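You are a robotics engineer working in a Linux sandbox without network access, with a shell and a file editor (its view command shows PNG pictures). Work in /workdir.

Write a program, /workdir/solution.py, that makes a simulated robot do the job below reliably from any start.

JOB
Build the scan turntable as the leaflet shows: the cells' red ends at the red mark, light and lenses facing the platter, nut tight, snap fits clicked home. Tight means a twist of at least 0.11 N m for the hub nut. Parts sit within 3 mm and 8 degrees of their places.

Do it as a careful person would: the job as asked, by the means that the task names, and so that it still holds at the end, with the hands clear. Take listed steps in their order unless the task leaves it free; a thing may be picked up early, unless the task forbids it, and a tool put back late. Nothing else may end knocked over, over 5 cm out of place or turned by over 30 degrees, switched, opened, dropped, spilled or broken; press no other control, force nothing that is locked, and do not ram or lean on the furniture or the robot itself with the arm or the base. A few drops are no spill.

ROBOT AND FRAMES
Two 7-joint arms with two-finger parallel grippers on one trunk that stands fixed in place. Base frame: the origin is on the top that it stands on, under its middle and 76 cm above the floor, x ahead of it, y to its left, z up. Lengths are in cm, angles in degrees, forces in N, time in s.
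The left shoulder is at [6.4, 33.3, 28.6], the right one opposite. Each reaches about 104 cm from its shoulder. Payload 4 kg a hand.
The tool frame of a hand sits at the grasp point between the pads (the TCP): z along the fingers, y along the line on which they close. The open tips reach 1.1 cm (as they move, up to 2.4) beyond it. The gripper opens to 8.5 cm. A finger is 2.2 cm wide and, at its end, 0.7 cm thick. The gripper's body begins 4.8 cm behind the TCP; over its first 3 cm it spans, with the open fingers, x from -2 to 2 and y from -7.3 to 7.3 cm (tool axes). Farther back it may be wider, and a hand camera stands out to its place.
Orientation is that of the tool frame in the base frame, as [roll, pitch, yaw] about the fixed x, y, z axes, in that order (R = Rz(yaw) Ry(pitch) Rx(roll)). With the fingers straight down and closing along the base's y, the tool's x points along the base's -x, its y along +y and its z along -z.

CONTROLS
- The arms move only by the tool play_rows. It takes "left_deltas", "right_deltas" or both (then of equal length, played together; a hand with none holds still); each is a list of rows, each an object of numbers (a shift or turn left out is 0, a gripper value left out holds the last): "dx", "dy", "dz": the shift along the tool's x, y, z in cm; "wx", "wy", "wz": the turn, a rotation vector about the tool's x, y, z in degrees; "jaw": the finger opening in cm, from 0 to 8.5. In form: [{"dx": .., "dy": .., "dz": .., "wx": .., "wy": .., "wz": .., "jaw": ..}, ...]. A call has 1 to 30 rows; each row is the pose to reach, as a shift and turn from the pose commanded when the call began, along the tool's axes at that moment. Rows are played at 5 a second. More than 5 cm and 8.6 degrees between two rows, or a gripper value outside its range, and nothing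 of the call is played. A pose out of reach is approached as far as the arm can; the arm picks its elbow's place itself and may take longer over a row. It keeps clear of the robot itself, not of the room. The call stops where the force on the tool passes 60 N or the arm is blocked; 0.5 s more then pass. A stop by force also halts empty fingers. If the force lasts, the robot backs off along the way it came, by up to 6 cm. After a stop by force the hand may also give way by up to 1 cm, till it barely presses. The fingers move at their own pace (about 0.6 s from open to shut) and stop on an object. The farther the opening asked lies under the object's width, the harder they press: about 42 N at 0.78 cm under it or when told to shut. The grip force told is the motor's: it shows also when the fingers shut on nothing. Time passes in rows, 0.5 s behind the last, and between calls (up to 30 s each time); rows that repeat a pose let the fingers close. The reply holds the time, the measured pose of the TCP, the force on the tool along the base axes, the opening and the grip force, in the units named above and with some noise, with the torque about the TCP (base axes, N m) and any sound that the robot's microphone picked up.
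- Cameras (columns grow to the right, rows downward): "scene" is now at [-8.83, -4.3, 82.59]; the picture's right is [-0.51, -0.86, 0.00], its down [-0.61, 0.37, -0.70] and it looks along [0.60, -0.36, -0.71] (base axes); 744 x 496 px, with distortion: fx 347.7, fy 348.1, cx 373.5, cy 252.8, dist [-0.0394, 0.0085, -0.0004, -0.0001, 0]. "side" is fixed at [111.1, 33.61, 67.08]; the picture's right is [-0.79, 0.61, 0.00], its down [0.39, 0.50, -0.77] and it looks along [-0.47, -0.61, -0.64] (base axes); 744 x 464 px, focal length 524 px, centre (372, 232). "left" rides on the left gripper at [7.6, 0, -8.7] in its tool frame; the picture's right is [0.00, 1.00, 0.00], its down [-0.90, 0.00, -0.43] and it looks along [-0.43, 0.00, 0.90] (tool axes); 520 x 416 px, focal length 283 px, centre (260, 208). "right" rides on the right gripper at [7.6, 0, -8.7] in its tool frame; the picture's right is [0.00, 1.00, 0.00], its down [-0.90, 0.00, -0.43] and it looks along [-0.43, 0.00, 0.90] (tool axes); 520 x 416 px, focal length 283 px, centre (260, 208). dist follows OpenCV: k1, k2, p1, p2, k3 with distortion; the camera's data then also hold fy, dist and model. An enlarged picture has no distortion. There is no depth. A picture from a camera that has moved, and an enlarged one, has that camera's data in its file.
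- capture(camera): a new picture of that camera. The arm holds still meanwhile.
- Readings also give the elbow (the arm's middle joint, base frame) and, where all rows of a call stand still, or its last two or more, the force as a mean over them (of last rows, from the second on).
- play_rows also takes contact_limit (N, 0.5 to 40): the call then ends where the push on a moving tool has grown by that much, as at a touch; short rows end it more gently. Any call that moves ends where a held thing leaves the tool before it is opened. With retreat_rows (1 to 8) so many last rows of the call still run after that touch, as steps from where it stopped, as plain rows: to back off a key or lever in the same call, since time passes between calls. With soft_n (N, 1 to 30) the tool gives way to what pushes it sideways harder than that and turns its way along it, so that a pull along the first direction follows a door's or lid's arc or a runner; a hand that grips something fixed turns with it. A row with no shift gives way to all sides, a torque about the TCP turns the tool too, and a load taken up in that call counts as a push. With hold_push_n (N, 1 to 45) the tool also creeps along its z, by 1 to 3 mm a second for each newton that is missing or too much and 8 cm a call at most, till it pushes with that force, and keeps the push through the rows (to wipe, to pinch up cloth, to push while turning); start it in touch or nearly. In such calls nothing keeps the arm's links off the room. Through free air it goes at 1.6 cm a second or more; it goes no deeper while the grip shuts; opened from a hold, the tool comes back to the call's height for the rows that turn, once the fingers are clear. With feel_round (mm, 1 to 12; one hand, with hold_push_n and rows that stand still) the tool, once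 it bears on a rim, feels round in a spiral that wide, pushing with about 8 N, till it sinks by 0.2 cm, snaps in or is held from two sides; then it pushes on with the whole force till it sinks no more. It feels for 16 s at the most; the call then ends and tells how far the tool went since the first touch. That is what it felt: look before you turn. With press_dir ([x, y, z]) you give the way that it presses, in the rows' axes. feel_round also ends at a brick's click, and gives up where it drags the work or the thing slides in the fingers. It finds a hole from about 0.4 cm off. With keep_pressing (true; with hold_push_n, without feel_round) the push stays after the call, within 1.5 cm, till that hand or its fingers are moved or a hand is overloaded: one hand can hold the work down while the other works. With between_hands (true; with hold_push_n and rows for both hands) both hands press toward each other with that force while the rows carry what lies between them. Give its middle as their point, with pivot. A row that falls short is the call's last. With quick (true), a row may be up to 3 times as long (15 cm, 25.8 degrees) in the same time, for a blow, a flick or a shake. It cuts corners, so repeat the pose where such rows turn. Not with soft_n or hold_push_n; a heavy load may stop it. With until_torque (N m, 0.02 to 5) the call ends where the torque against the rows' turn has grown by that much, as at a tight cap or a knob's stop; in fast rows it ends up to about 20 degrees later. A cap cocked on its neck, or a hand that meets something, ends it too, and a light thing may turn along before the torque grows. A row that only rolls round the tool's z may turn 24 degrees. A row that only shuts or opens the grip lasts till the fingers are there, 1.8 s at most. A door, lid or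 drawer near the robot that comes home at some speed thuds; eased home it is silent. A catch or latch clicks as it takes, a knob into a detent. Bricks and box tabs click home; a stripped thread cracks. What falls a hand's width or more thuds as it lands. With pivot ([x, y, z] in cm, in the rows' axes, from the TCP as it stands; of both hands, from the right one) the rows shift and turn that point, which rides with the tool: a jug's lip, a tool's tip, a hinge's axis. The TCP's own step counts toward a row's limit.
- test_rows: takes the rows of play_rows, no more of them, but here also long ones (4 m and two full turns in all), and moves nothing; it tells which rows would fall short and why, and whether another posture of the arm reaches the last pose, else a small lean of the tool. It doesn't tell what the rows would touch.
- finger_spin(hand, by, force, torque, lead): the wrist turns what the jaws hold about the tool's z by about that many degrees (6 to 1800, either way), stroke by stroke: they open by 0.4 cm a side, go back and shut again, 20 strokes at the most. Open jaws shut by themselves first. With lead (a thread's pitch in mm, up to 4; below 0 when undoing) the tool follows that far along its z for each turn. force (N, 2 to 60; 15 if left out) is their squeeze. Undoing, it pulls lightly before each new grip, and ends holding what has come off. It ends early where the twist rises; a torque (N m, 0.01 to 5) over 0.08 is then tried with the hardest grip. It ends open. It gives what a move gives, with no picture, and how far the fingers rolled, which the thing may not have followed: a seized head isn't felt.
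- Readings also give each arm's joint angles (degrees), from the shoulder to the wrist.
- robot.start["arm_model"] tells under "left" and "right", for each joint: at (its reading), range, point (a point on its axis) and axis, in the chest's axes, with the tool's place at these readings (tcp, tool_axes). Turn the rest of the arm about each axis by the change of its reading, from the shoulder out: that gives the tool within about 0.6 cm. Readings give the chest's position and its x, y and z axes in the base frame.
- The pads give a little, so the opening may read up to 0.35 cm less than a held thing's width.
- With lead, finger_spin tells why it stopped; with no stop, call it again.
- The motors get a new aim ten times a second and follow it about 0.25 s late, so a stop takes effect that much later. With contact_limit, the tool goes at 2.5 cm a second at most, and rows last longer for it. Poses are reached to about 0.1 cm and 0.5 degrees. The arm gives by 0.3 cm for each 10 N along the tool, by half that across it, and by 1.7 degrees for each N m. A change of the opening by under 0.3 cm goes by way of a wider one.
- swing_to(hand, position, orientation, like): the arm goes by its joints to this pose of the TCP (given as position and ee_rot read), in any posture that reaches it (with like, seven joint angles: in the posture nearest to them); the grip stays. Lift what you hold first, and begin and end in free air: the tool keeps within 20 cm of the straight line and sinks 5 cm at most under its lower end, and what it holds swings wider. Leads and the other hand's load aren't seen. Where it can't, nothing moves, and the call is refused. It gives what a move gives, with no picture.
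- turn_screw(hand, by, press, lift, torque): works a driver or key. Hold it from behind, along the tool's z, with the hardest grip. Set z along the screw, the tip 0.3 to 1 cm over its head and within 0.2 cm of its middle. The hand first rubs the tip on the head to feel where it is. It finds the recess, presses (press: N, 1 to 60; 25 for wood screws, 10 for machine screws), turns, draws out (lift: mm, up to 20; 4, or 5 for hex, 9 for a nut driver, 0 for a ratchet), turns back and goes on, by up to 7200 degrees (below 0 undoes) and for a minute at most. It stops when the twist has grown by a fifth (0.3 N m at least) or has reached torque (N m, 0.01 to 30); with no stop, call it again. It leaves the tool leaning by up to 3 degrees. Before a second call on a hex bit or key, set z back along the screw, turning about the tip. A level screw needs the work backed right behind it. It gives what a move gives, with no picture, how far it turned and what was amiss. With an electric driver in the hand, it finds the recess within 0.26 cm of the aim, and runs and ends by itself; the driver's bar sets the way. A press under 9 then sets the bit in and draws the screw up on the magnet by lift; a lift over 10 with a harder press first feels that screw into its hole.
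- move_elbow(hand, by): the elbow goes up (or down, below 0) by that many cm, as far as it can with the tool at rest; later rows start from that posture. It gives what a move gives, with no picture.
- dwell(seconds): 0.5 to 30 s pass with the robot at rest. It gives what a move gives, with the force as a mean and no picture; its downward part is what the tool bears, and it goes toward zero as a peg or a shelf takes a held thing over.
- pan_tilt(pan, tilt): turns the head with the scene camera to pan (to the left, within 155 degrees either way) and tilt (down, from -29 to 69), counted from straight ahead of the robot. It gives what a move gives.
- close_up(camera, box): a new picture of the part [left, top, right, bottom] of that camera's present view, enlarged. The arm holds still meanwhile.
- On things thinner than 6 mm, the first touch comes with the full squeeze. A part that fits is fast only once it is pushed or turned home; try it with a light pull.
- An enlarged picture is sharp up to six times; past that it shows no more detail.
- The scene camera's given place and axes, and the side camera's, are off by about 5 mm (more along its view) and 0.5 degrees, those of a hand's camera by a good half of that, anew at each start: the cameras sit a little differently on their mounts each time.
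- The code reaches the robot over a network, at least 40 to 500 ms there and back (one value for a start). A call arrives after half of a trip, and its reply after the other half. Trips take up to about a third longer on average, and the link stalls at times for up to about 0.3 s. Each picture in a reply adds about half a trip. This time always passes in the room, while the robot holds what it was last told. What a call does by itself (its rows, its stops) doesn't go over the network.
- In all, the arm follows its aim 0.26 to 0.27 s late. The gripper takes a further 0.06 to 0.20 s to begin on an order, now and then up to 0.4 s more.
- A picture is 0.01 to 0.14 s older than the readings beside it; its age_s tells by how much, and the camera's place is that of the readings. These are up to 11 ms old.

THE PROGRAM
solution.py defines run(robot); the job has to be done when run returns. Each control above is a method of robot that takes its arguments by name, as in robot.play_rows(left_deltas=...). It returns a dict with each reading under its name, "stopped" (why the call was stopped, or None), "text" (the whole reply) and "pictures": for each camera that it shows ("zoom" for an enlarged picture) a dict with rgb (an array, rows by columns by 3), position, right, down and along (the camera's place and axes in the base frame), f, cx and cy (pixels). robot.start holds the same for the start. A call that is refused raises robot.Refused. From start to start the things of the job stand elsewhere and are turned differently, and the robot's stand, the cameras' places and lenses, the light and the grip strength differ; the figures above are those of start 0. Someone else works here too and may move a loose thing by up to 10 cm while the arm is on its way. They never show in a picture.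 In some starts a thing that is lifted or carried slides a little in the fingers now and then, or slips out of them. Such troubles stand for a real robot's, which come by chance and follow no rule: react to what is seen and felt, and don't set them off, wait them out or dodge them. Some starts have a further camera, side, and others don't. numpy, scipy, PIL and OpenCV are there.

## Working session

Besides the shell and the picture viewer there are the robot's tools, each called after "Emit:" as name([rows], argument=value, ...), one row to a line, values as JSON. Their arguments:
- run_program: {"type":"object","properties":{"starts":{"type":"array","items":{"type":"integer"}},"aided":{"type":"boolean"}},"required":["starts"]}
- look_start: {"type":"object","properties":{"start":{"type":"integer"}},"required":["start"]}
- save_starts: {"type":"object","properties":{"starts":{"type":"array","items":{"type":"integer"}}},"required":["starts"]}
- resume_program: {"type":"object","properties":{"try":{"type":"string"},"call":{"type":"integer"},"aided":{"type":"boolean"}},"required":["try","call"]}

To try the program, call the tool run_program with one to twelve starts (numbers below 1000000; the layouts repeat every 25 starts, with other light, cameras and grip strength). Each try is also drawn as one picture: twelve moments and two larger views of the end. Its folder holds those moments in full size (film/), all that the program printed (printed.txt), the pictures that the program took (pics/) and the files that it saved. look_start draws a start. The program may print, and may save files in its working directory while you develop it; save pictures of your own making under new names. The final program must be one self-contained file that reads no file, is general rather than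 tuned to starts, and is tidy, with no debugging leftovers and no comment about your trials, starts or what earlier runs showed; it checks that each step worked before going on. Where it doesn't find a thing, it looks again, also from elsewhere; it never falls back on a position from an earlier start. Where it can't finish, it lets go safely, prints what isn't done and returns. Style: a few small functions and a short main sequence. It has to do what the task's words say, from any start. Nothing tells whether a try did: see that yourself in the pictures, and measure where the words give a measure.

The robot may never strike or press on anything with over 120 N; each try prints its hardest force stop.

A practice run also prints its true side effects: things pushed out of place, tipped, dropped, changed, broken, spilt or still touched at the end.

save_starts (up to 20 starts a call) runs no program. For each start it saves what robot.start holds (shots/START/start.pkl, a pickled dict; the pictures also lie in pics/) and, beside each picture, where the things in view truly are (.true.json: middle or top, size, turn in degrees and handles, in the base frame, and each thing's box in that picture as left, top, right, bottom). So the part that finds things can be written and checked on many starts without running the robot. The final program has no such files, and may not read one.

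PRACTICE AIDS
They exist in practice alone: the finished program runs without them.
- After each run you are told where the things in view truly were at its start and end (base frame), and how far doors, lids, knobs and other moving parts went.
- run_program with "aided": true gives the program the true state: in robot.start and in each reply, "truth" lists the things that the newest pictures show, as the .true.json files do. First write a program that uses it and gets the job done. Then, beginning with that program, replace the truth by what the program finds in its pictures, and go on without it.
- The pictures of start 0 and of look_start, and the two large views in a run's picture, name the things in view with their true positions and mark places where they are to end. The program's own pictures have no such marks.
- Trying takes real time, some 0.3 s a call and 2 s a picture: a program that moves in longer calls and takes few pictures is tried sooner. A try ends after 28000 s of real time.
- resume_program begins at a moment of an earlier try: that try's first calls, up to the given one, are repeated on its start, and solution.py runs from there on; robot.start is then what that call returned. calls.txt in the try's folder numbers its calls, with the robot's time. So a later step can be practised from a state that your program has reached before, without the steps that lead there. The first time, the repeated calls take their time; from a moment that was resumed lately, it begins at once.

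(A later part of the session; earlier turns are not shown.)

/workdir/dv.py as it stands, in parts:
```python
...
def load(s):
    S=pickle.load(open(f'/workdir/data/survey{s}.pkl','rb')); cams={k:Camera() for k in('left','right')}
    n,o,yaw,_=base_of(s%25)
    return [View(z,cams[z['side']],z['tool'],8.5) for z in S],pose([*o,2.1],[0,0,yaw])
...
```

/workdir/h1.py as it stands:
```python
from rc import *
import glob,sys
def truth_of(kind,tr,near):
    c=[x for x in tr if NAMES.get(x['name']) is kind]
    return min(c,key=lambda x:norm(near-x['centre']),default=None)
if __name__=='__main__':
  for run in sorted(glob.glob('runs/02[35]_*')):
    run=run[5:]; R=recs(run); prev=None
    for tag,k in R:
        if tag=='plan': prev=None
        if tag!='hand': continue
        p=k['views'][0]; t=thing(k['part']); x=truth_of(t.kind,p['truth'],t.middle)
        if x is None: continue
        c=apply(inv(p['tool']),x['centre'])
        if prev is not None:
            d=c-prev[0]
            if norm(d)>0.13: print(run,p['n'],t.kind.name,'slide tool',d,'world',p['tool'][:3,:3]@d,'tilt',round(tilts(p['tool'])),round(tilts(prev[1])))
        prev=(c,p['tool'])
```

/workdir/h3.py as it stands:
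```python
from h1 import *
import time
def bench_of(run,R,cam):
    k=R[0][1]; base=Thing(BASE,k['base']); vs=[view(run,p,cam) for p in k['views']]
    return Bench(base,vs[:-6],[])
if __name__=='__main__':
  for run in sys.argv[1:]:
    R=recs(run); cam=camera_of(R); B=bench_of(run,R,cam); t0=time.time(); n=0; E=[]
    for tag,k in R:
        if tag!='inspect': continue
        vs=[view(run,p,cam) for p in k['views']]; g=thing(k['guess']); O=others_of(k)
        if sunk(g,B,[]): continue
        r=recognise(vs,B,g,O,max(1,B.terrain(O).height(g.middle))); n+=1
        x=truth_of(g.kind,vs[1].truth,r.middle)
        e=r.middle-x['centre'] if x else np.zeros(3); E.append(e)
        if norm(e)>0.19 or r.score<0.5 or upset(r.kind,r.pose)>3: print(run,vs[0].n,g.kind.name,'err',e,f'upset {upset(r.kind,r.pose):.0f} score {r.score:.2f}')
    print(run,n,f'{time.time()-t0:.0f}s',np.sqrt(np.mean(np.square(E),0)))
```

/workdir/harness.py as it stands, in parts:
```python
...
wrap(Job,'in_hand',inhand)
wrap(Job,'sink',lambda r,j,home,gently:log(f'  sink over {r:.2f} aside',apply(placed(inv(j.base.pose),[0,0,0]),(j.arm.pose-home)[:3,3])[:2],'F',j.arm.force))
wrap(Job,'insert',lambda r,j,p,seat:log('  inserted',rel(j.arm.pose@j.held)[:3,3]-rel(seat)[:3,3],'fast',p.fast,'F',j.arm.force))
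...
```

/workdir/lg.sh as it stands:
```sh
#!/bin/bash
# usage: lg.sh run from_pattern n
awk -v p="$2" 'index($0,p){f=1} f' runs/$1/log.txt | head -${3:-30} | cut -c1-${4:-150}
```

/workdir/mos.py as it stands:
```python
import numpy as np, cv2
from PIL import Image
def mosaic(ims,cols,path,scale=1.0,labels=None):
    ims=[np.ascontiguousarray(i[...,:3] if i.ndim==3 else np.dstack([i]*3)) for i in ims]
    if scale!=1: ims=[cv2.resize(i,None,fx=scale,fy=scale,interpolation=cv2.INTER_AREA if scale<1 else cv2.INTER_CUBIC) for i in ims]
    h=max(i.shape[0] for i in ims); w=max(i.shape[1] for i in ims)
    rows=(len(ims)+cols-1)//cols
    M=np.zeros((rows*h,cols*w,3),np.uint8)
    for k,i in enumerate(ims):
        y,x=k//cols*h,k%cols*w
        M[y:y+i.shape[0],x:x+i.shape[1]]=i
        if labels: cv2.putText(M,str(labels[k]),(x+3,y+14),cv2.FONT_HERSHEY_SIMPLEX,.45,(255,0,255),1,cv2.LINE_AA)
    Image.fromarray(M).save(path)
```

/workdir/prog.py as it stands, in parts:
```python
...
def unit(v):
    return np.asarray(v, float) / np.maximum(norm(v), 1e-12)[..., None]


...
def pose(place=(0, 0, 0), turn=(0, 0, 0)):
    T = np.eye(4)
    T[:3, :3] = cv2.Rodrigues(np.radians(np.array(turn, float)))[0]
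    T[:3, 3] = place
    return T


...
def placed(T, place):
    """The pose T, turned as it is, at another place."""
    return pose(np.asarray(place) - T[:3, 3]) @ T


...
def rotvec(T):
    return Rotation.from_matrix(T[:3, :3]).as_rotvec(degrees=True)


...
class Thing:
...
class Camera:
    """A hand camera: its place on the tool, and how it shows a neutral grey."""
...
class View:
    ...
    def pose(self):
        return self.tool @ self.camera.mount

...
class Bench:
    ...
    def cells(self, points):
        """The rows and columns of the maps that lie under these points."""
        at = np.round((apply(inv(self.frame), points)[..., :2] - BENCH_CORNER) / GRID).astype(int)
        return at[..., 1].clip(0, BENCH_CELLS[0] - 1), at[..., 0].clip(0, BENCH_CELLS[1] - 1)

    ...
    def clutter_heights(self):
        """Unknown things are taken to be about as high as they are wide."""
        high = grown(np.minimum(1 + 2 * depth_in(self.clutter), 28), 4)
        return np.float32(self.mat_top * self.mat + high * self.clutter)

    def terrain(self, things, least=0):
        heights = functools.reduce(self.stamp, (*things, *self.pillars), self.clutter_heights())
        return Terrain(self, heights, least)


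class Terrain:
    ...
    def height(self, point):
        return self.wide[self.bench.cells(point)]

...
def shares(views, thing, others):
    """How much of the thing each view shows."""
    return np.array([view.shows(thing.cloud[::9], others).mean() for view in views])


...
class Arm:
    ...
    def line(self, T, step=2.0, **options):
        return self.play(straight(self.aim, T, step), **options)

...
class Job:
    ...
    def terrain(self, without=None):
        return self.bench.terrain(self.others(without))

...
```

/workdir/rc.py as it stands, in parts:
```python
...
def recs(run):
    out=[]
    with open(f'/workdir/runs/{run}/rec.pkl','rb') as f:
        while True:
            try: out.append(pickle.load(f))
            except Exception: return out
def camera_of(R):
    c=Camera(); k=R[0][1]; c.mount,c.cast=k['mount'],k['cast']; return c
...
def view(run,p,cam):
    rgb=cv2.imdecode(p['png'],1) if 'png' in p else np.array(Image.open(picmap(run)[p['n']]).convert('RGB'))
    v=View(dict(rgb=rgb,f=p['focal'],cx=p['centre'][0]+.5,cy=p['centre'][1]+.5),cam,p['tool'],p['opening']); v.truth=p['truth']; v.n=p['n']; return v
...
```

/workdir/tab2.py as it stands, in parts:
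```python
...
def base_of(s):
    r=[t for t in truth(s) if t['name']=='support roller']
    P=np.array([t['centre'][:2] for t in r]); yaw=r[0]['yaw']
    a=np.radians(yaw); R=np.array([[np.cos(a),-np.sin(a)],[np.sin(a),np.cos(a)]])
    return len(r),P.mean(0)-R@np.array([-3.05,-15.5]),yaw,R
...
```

View /workdir/tmp.png

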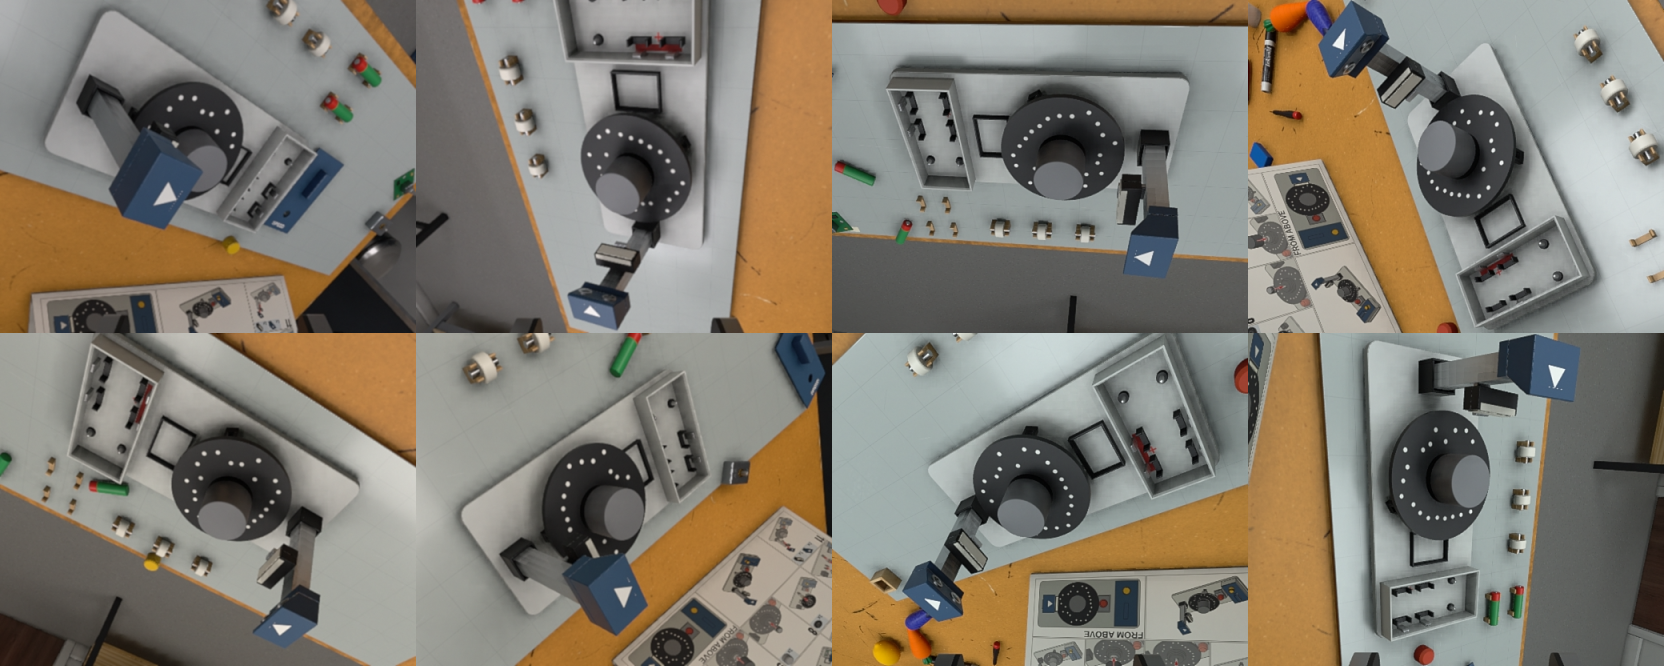

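```bash
cd /workdir && ./lg.sh 026_start14 "== stage" 32 260 | grep -v "base moved\|picked"; for s in 14 22 2 15; do echo "--- $s"; grep "finger_spin\|pop\|DONE\|pressed" runs/026_start$s/log.txt | cut -c1-170; done; ./lg.sh 026_start2 "== platter" 14 200
```

```text
[142 483s] == stage
[148 493s]   inspect stage at [ 42.19 -16.28   0.22] upset 11.9 score 0.62 err [-0.07 -0.01 -0.05] moved 0.12
[148 493s]   grip w 5 open 6.3 cost 0 tilt 49->60 goal [19.92 -1.99 -1.19] tool [0.83 0.   2.88]
[154 506s]   in hand: seen-held [-0.07 -0.08  0.13] [-0.14 -0.08  0.49] score 0.86  [-0.04 -0.03 -0.05]
[156 517s]       play_rows the right forearm leant on something, up to 68 N | hardest press of base, trunk or arm so far: 67 N | stops so far: 1 | stopped in row 14 (right hand): the arm was blocked (forearm on something outside); the commanded pose is now 
[157 518s]       play_rows hardest press of base, trunk or arm so far: 67 N | stops so far: 1
[158 520s]       play_rows hardest press of base, trunk or arm so far: 67 N | stops so far: 1
[159 524s]       play_rows the right forearm leant on something, up to 50 N | hardest press of base, trunk or arm so far: 67 N | stops so far: 1
[160 525s]       move_elbow the right forearm leant on something, up to 48 N | hardest press of base, trunk or arm so far: 67 N | stops so far: 1
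[161 526s]       play_rows hardest press of base, trunk or arm so far: 67 N | stops so far: 1
[162 529s]       play_rows hardest press of base, trunk or arm so far: 67 N | stops so far: 1
[163 530s]       play_rows hardest press of base, trunk or arm so far: 67 N | stops so far: 1
[164 532s]       play_rows hardest press of base, trunk or arm so far: 67 N | stops so far: 1
[164 532s]   recovered stage at [19.85  4.03  0.48] upset 0.1 score 0.62 err [-30.23  -1.44   0.21]
[164 532s]   SETBACK in move the arm was stopped on its way
[165 538s]       play_rows hardest press of base, trunk or arm so far: 67 N | stops so far: 1
[166 540s]       play_rows hardest press of base, trunk or arm so far: 67 N | stops so far: 1
[169 547s]       play_rows hardest press of base, trunk or arm so far: 67 N | stops so far: 1
[170 548s]       play_rows hardest press of base, trunk or arm so far: 67 N | stops so far: 1
[172 548s]   inspect stage at [19.95  3.99  0.48] upset 0.0 score 0.76 err [ 0.07  0.1  -0.19] moved 0.11
[172 548s]   grip w 5 open 6.3 cost 0 tilt 0->0 goal [0.   0.   3.78] tool [0.   0.   3.35]
[173 555s]       play_rows hardest press of base, trunk or arm so far: 67 N | stops so far: 1
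[174 556s]       move_elbow hardest press of base, trunk or arm so far: 67 N | stops so far: 1
[175 557s]       play_rows hardest press of base, trunk or arm so far: 67 N | stops so far: 1
[176 557s]   SETBACK in pick it is no longer where it was
[177 561s]       play_rows hardest press of base, trunk or arm so far: 67 N | stops so far: 1
[178 563s]       move_elbow hardest press of base, trunk or arm so far: 67 N | stops so far: 1
[179 564s]       play_rows hardest press of base, trunk or arm so far: 67 N | stops so far: 1
[182 570s]       play_rows hardest press of base, trunk or arm so far: 67 N | stops so far: 1
[184 570s]   inspect stage at [19.83  4.04  0.48] upset 0.0 score 0.82 err [-0.05  0.05 -0.19] moved 0.13
[184 570s]   grip w 5 open 6.3 cost 0 tilt 0->0 goal [0.   0.   3.78] tool [0.   0.   3.35]
--- 14
[79 204s] DONE bush [-0.05  0.04  0.2 ] 0.0deg cpu 45 real 282
[103 251s] DONE platter [-0.09  0.02  0.16] 0.0deg cpu 47 real 337
[132 361s]       finger_spin fingers rolled: 930.0 | strokes: 6
[133 433s]       finger_spin fingers rolled: 900.0 | strokes: 6
[134 471s]       finger_spin fingers rolled: 296.0 | strokes: 4 | stopped: the twist at the wrist rose to the torque asked for
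[142 483s] DONE nut [ 0.04 -0.04 -0.35] 0.0deg cpu 50 real 663
[211 613s] DONE stage [-0.06  0.02  0.21] 0.0deg cpu 53 real 824
[263 720s] DONE mast [-0.18  0.04  0.14] 0.2deg cpu 58 real 952
[291 772s] DONE light [-0.12 -0.03  0.19] 0.4deg cpu 60 real 1018
[319 820s] DONE camera head [-0.14 -0.02  0.18] 0.1deg cpu 63 real 1094
--- 22
[88 226s] DONE bush [-0.01 -0.06  0.07] 0.0deg cpu 47 real 292
[117 282s] DONE platter [0.05 0.02 0.02] 0.0deg cpu 49 real 351
[167 437s]       finger_spin fingers rolled: 950.0 | strokes: 6
[168 507s]       finger_spin fingers rolled: 900.0 | strokes: 6
[169 545s]       finger_spin fingers rolled: 296.0 | strokes: 4 | stopped: the twist at the wrist rose to the torque asked for
[179 562s] DONE nut [ 0.01 -0.   -0.59] 0.0deg cpu 54 real 828
[215 627s] DONE stage [0.06 0.04 0.03] 0.0deg cpu 56 real 928
[274 728s] DONE mast [-0.   -0.06  0.05] 0.2deg cpu 60 real 1113
[298 778s] DONE light [-0.13  0.06 -0.07] 0.4deg cpu 62 real 1183
[358 902s] DONE camera head [0.03 0.04 0.19] 1.4deg cpu 68 real 1325
--- 2
[79 209s] DONE bush [-0.02 -0.01  0.03] 0.0deg cpu 45 real 266
[132 309s] DONE platter [-0.08 -0.07 -0.  ] 0.0deg cpu 50 real 381
[161 420s]       finger_spin fingers rolled: 930.0 | strokes: 6
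[162 491s]       finger_spin fingers rolled: 900.0 | strokes: 6
[163 529s]       finger_spin fingers rolled: 321.0 | strokes: 4 | stopped: the twist at the wrist rose to the torque asked for
[171 541s] DONE nut [-0.03  0.   -0.57] 0.0deg cpu 53 real 747
[196 591s] DONE stage [-0.   -0.03 -0.05] 0.0deg cpu 55 real 812
[224 647s] DONE mast [-0.09 -0.04  0.02] 0.3deg cpu 59 real 881
[258 717s]   pressed fast True
[264 727s] DONE light [-0.14 -0.01  0.01] 3.7deg cpu 62 real 985
[310 818s] DONE camera head [-0.02  0.    0.07] 0.5deg cpu 66 real 1120
--- 15
[82 208s] DONE bush [ 0.05  0.04 -0.01] 0.0deg cpu 47 real 264
[106 257s] DONE platter [-0.1  -0.02 -0.03] 0.0deg cpu 49 real 319
[135 370s]       finger_spin fingers rolled: 930.0 | strokes: 6
[136 441s]       finger_spin fingers rolled: 900.0 | strokes: 6
[137 479s]       finger_spin fingers rolled: 321.0 | strokes: 4 | stopped: the twist at the wrist rose to the torque asked for
[145 492s] DONE nut [-0.03  0.02 -0.67] 0.0deg cpu 52 real 703
[186 561s] DONE stage [ 0.   -0.05 -0.06] 0.0deg cpu 54 real 833
[221 631s] DONE mast [-0.06  0.01 -0.01] 0.4deg cpu 56 real 931
[270 728s] DONE light [-0.15 -0.    0.03] 0.2deg cpu 60 real 1058
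[329 838s] DONE camera head [0.01 0.04 0.05] 0.2deg cpu 64 real 1217
[79 209s] == platter
[85 221s]   inspect platter at [23.48  1.48 -0.08] upset 0.0 score 0.77 err [ 0.04 -0.02  0.02] moved 0.02
[85 221s]   grip w 5 open 6.3 cost 0 tilt 0->0 goal [ 0.   -0.    2.33] tool [0.  0.  2.8]
[91 232s]   in hand: seen-held [ 0.05  0.04 -0.06] [ 0.1  -0.16 -0.01] score 0.83  [ 0.02 -0.06  0.02]
[91 232s]   picked opening 4.91 q [26. 68.  4. 40. -4. 72.  2.]
[92 235s]       play_rows stopped in row 13 (right hand): the held thing left the tool; the commanded pose is now the measured one
[95 239s]   recovered platter at [10.98 -0.25  3.48] upset 0.4 score 0.77 err [ -7.57 -10.19   3.59]
[95 239s]   SETBACK in move it slipped out of the fingers
[101 249s]   base moved [-0.02 -0.01] [-0.03] 0.71
[101 249s]   inspect NOT SEEN
[109 268s]   inspect platter at [17.63  0.86  0.54] upset 5.6 score 0.75 err [ 0.05 -0.03  0.04] moved 0.12
[109 268s]   grip w 5 open 6.3 cost 0 tilt 6->0 goal [-0.    0.    2.33] tool [0.  0.  2.8]
[115 279s]   in hand: seen-held [ 0.08  0.04 -0.08] [-0.16  0.06 -0.01] score 0.81  [-0.08  0.01  0.04]
[115 279s]   picked opening 4.80 q [25. 64.  5. 48. -3. 73.  0.]
```

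```bash
cd /workdir && head -qn1 runs/026_*/log.txt runs/025_*/log.txt | cut -c1-150; grep -n "^15[4-9] \|^16[0-2] " runs/026_start14/calls.txt | cut -c1-200; python - <<'E'
from rc import *
run='026_start14'; R=recs(run); cam=camera_of(R)
for t,k in R:
    if t=='plan' and k['width']==5: print(k['start']@k['tool'],k['goal']@k['tool'])
E
ls runs/026_start14/film; ls shots/14 shots/14/pics 2>/dev/null
```

```text
[52 126s] base [ 53.34 -22.3    1.93] [ 0.   -0.   45.09] 0.63 mount [-0.41 -0.06  0.08] [ 0.39 -0.01  0.3 ] cast [-0.03 -0.01] right cpu 43
[57 133s] base [ 53.41 -22.26   2.12] [-0.    0.   45.02] 0.69 mount [ 0.16  0.31 -0.6 ] [-0.1   0.06 -0.13] cast [ 0.03 -0.06] right cpu 45
[52 125s] base [ 53.4  -22.26   2.1 ] [-0.    0.01 45.05] 0.70 mount [-0.25  0.2  -0.13] [-0.07  0.11 -0.17] cast [-0.05 -0.01] right cpu 43
[55 132s] base [43.47 39.27  2.12] [  0.     0.   134.97] 0.65 mount [-0.05 -0.32  0.53] [ 0.1  -0.15 -0.03] cast [ 0.02 -0.05] left cpu 45
[57 122s] base [43.48 39.25  2.11] [ -0.   0. 135.] 0.64 mount [-0.05  0.42 -0.2 ] [ 0.21 -0.17  0.12] cast [ 0.01 -0.01] left cpu 55
[55 119s] base [ 53.39 -22.26   2.08] [ 0.    0.   45.04] 0.67 mount [0.18 0.02 0.02] [ 0.54  0.1  -0.24] cast [-0.06  0.01] right cpu 86
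[56 137s] base [ 53.39 -22.26   2.05] [ 0.    0.   45.08] 0.69 mount [-0.07 -0.11 -0.31] [0.17 0.08 0.01] cast [-0.04 -0.01] right cpu 70
[61 127s] base [ 49.86 -25.79   2.14] [ 0.    0.01 45.09] 0.69 mount [-0.13  0.21  0.03] [ 0.24 -0.04  0.01] cast [-0.02 -0.01] right cpu 57
[57 151s] base [ 49.85 -32.88   2.08] [ 0.    0.   45.02] 0.66 mount [ 0.02 -0.27  0.62] [ 0.12  0.07 -0.17] cast [ 0.02 -0.04] right cpu 74
[53 146s] base [43.47 39.26  2.12] [  0.  -0. 135.] 0.62 mount [-0.41 -0.05  0.69] [ 0.37  0.17 -0.03] cast [-0.01 -0.04] left cpu 71
154:154 505.9 s close_up
155:155 512.8 s play_rows
156:156 517.2 s play_rows
157:157 518.3 s play_rows
158:158 520.5 s play_rows
159:159 523.6 s play_rows
160:160 525.4 s move_elbow
161:161 526.2 s play_rows
162:162 528.6 s play_rows
[[ 0.91  0.41  0.   65.36]
 [ 0.41 -0.91 -0.   -2.65]
 [ 0.    0.   -1.    3.53]
 [ 0.    0.    0.    1.  ]] [[  0.96   0.28   0.    53.26]
 [  0.28  -0.96   0.   -22.3 ]
 [  0.    -0.    -1.     7.06]
 [  0.     0.     0.     1.  ]]
[[ 0.56  0.45  0.7  94.17]
 [ 0.35 -0.89  0.29 -4.07]
 [ 0.75  0.08 -0.65  3.49]
 [ 0.    0.    0.    1.  ]] [[ 0.25 -0.87  0.43 68.47]
 [-0.43 -0.5  -0.75 -8.84]
 [ 0.87  0.   -0.5   3.62]
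 [ 0.    0.    0.    1.  ]]
[[ 0.92  0.4   0.   64.67]
 [ 0.4  -0.92 -0.   -5.3 ]
 [ 0.    0.   -1.    4.09]
 [ 0.    0.    0.    1.  ]] [[  0.99   0.17   0.    53.38]
 [  0.17  -0.99   0.   -22.23]
 [  0.    -0.    -1.     9.07]
 [  0.     0.     0.     1.  ]]
[[ 0.9   0.43  0.   64.55]
 [ 0.43 -0.9   0.   -5.35]
 [ 0.    0.   -1.    4.09]
 [ 0.    0.    0.    1.  ]] [[  0.99   0.17   0.    53.38]
 [  0.17  -0.99   0.   -22.23]
 [  0.    -0.    -1.     9.07]
 [  0.     0.     0.     1.  ]]
00_0s.png
01_33s.png
02_55s.png
03_82s.png
04_112s.png
05_173s.png
06_222s.png
07_271s.png
08_471s.png
09_585s.png
10_692s.png
11_844s.png
shots/14:
pics
start.pkl

shots/14/pics:
000_left.json
000_left.png
000_left.true.json
000_right.json
000_right.png
000_right.true.json
000_scene.json
000_scene.png
000_scene.true.json
000_side.json
000_side.png
000_side.true.json
```

View /workdir/runs/026_start14/film.png

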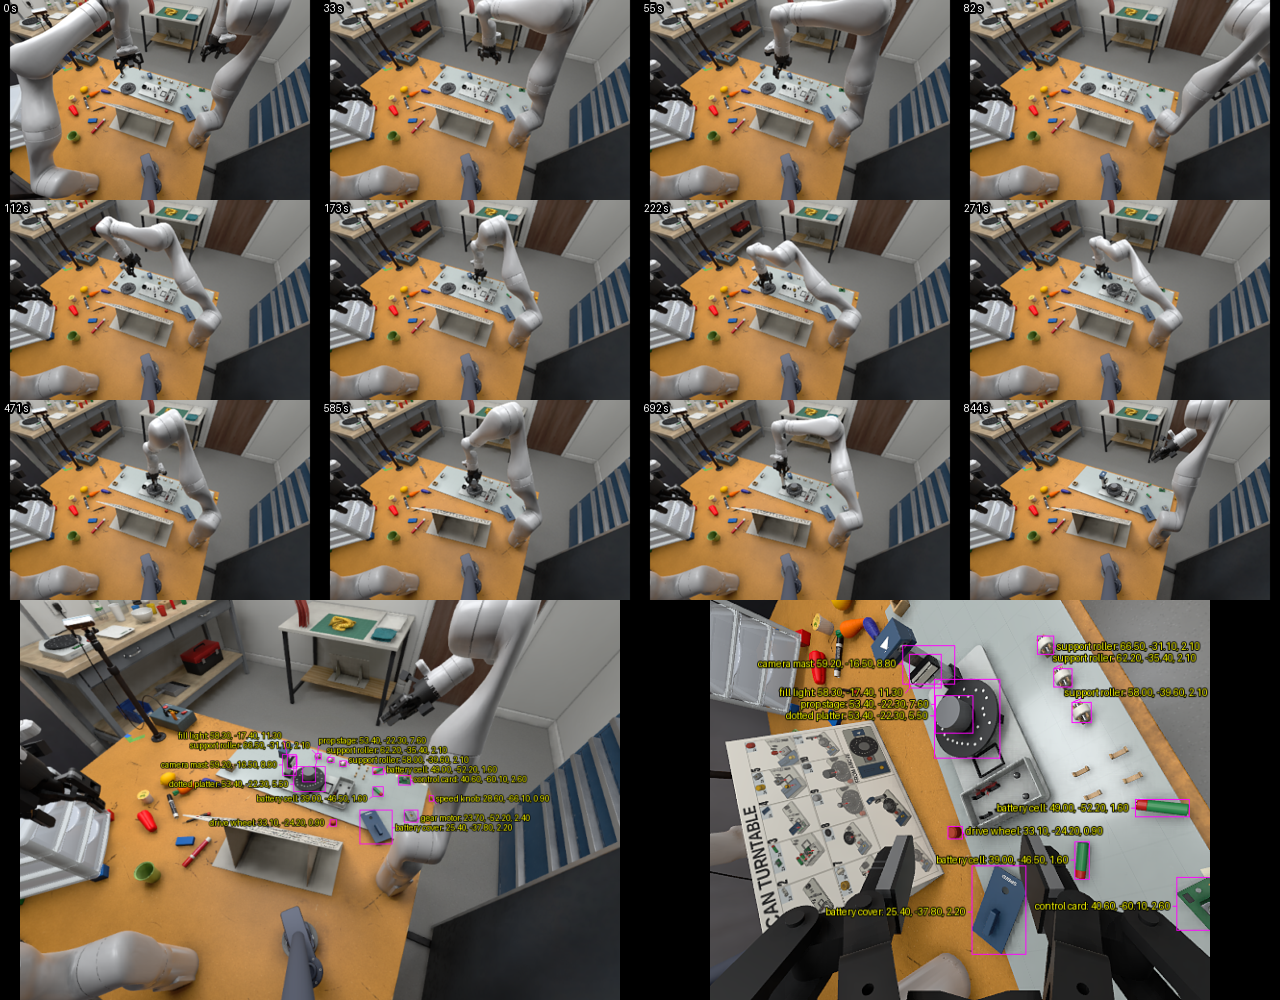

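```bash
cd /workdir && ./lg.sh 026_start14 "[156 517s]" 1 500; python - <<'E'
from dv import *
import json
from PIL import Image
ims=[]
for cam in ('side','scene'):
    im=np.array(Image.open(f'shots/14/pics/000_{cam}.png').convert('RGB')); j=json.load(open(f'shots/14/pics/000_{cam}.json'))
    R=np.array([j['right'],j['down'],j['along']]); f=j.get('f',j.get('fx'))
    def pr(p): q=R@(np.array(p)-j['position']); return (int(q[0]/q[2]*f+j['cx']),int(q[1]/q[2]*f+j['cy']))
    W=(55.1,14.4,19.1)
    cv2.line(im,pr(W),pr((55.1,14.4,0)),(255,0,255),1); cv2.line(im,pr(W),pr((68.5,-8.8,3.6)),(0,255,255),1)
    ims.append(im)
mosaic(ims,2,'tmp.png',1.1)
E
```

```text
[156 517s]       play_rows the right forearm leant on something, up to 68 N | hardest press of base, trunk or arm so far: 67 N | stops so far: 1 | stopped in row 14 (right hand): the arm was blocked (forearm on something outside); the commanded pose is now 
```

View /workdir/tmp.png

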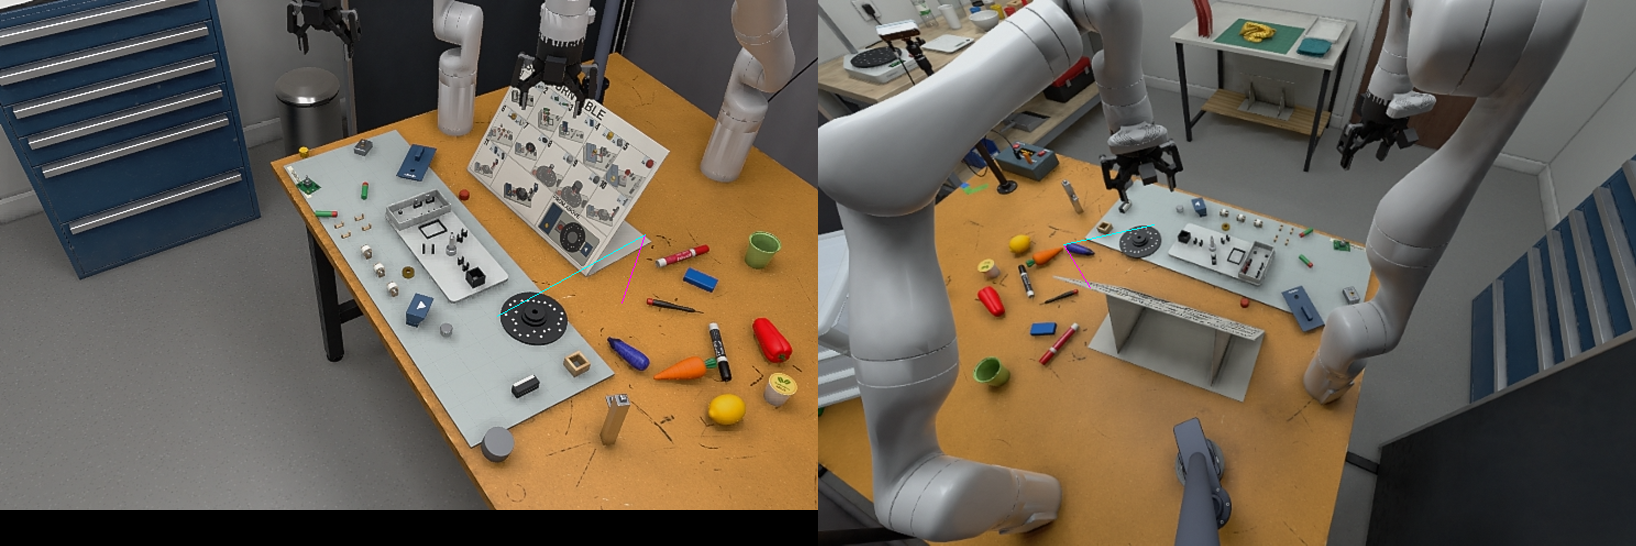

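```bash
cd /workdir && python - <<'E'
from h3 import *
import json
def ray(cam,u,v):
    j=json.load(open(f'shots/14/pics/000_{cam}.json')); R=np.array([j['right'],j['down'],j['along']]); f=j.get('f',j.get('fx'))
    return np.array(j['position']),unit(R.T@[(u-j['cx'])/f,(v-j['cy'])/f,1])
def tri(a,b):
    A=sum(np.eye(3)-np.outer(d,d) for o,d in(a,b)); r=sum((np.eye(3)-np.outer(d,d))@o for o,d in (a,b)); return np.linalg.solve(A,r)
c=tri(ray('side',671/1.1,150/1.1),ray('scene',(1054-818)/1.1,276/1.1)); print('top corner',c)
print('bottom',tri(ray('side',650/1.1,242/1.1),ray('scene',(1089-818)/1.1,347/1.1)))
run='026_start14'; R=recs(run); cam=camera_of(R); B=bench_of(run,R,cam)
h=B.clutter_heights(); print('terrain at corner',B.terrain([]).height(c))
im=cv2.applyColorMap(np.uint8(h*9),cv2.COLORMAP_JET)[...,::-1].copy(); im[~B.seen]//=2
r,cc=B.cells(c); cv2.circle(im,(int(cc),int(r)),5,(255,255,255),2)
mosaic([im],1,'tmp.png',0.7)
E
for s in 8 14 22 2 15; do echo "--- $s"; ./lg.sh 026_start$s "== mast" 200 | grep "sink\|inserted\|==\|pressed" | cut -d']' -f2- | sed 's/ F .*//; s/  */ /g; s/sink over//; s/aside//' | tr '\n' ';' | sed 's/==/\n/g'; echo; done
```

```text
top corner [39.27 15.62 27.12]
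bottom [36.42 18.01  0.71]
terrain at corner 12.460007
--- 8
 
 mast;  0.12  [-0.03 0.08]; inserted [-0.02 0.01 0. ] fast True; 
 light;  -0.01  [-0.09 -0.01]; inserted [-0.09 -0.01 -0.01] fast True; 
 camera head;  0.56  [-0.03 0. ]; inserted [-0.01 -0.01 -0.01] fast True;
--- 14
 
 mast;  1.98  [ 0.01 -0. ]; inserted [-0.12 -0.08 -0. ] fast True; 
 light;  0.09  [-0.04 -0.03]; inserted [-0.02 -0.04 0.09] fast True; 
 camera head;  0.57  [-0.01 -0.1 ]; inserted [ 0.02 -0.14 -0.02] fast True;
--- 22
 
 mast;  2.52  [-0.04 0. ];  2.54  [ 0.05 -0.03];  2.54  [-0.1 0.03];  2.55  [-0.04 -0.15];  2.54  [0.05 0.08];  2.52  [-0.21 -0.1 ];  2.54  [ 0.14 -0.12];  2.28  [-0.18 0.19];  2.27  [-0.15 -0.11]; inserted [-0.09 -0.11 0.17] fast True; 
 light;  0.00  [-0.01 0.04]; inserted [-0. 0.03 0.01] fast True; 
 camera head;  0.55  [0.05 0.02]; inserted [0.04 0.02 0.06] fast True;
--- 2
 
 mast;  0.11  [-0.02 -0.07]; inserted [-0.03 -0.04 -0. ] fast True; 
 light;  0.01  [ 0.08 -0.03]; inserted [-0.02 -0.06 -0.66] fast False; pressed fast True; 
 camera head;  0.58  [0.05 0.04]; inserted [ 0.07 0. -0. ] fast True;
--- 15
 
 mast;  0.12  [0.04 0.11]; inserted [-0.06 0.02 0.02] fast True; 
 light;  0.05  [-0.05 -0. ]; inserted [-0.03 -0. 0.05] fast True; 
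 camera head;  0.59  [0.04 0.01]; inserted [ 0.06 0.04 -0. ] fast True;
```

View /workdir/tmp.png

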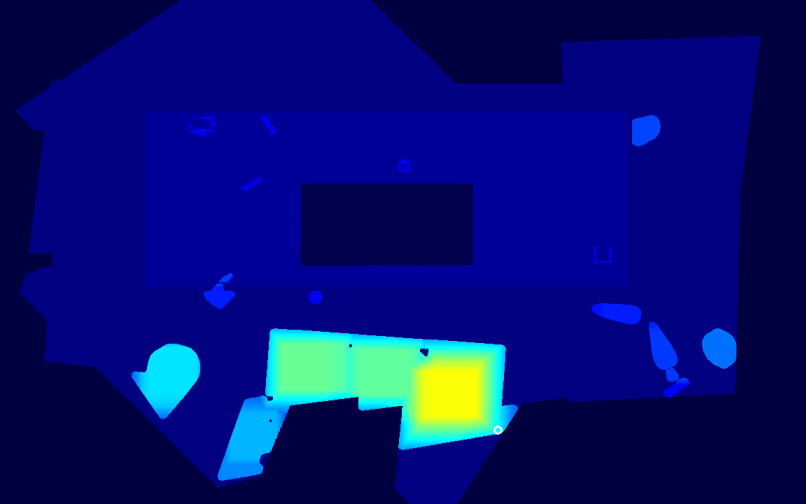

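```bash
cd /workdir && cat > h4.py <<'E'
from h3 import *
for run in sorted(glob.glob('runs/02[56]_*')):
    run=run[5:]; R=recs(run); k=R[0][1]; n,o,yaw,_=base_of(int(run.split('start')[1])%25)
    out=[]
    for lz in (0.5,0.001):
        cam=Camera(); cam.cast=k['cast']; vs=[view(run,p,cam) for p in k['views']]
        b=Thing(BASE,placed(k['base'],[*(k['base'][:2,3]+[.3,-.3]),2.1]))
        tiles=[v for v in vs[:-6] if v.focal!=vs[0].focal]
        views=vs[-6:]+list(itertools.compress(tiles,shares(tiles,b,[])>0.25))
        r=fit(views,b,(0.8,0.6)+CLOSE_FIT+(0.05,0.05),leeway=(1,1,lz,0.01,0.01,3),camera=cam)
        C=inv(MOUNT)@cam.mount
        out.append(f'{r.pose[:3,3]-[*o,2.1]} {r.score:.3f} {C[:3,3]} {rotvec(C)}')
    print(run[9:],' || '.join(out))
E
python h4.py
```

```text
10 [-0.03 -0.02  0.01] 0.673 [ 0.16 -0.   -0.02] [ 0.49  0.14 -0.25] || [-0.03 -0.02  0.  ] 0.672 [ 0.16 -0.02 -0.01] [ 0.47  0.14 -0.24]
17 [-0.04 -0.01 -0.04] 0.694 [-0.08 -0.12 -0.32] [0.16 0.09 0.02] || [-0.04 -0.02 -0.  ] 0.694 [-0.04 -0.09 -0.35] [0.2  0.05 0.03]
3 [-0.04  0.02  0.04] 0.694 [-0.13  0.2   0.03] [ 0.23 -0.04  0.02] || [-0.03  0.01 -0.  ] 0.694 [-0.15  0.16  0.06] [ 0.19 -0.01  0.04]
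5 [-0.04  0.   -0.03] 0.662 [ 0.03 -0.27  0.62] [ 0.12  0.06 -0.17] || [-0.04 -0.    0.  ] 0.664 [ 0.01 -0.24  0.59] [ 0.15  0.09 -0.15]
6 [ 0.04 -0.04  0.  ] 0.622 [-0.37 -0.03  0.69] [ 0.41  0.11 -0.07] || [ 0.04 -0.04 -0.  ] 0.621 [-0.36 -0.04  0.7 ] [ 0.4   0.11 -0.07]
14 [-0.04 -0.01 -0.04] 0.693 [-0.33 -0.16 -0.11] [ 0.21 -0.15  0.23] || [-0.04 -0.01  0.  ] 0.694 [-0.33 -0.15 -0.15] [ 0.2  -0.16  0.24]
15 [-0.02 -0.01  0.03] 0.685 [ 0.16  0.33 -0.61] [-0.07  0.05 -0.13] || [-0.02 -0.01  0.  ] 0.685 [ 0.15  0.3  -0.58] [-0.1   0.07 -0.12]
2 [-0.03 -0.01  0.01] 0.699 [-0.25  0.2  -0.14] [-0.07  0.1  -0.17] || [-0.03 -0.01 -0.  ] 0.699 [-0.24  0.19 -0.13] [-0.07  0.1  -0.17]
22 [ 0.02 -0.03  0.03] 0.656 [-0.05 -0.35  0.53] [ 0.02 -0.15 -0.02] || [ 0.02 -0.03 -0.  ] 0.654 [-0.05 -0.38  0.54] [-0.01 -0.15 -0.02]
8 [ 0.03 -0.05  0.01] 0.637 [-0.05  0.41 -0.21] [ 0.2  -0.16  0.12] || [ 0.03 -0.05 -0.  ] 0.636 [-0.05  0.4  -0.19] [ 0.19 -0.17  0.12]
```

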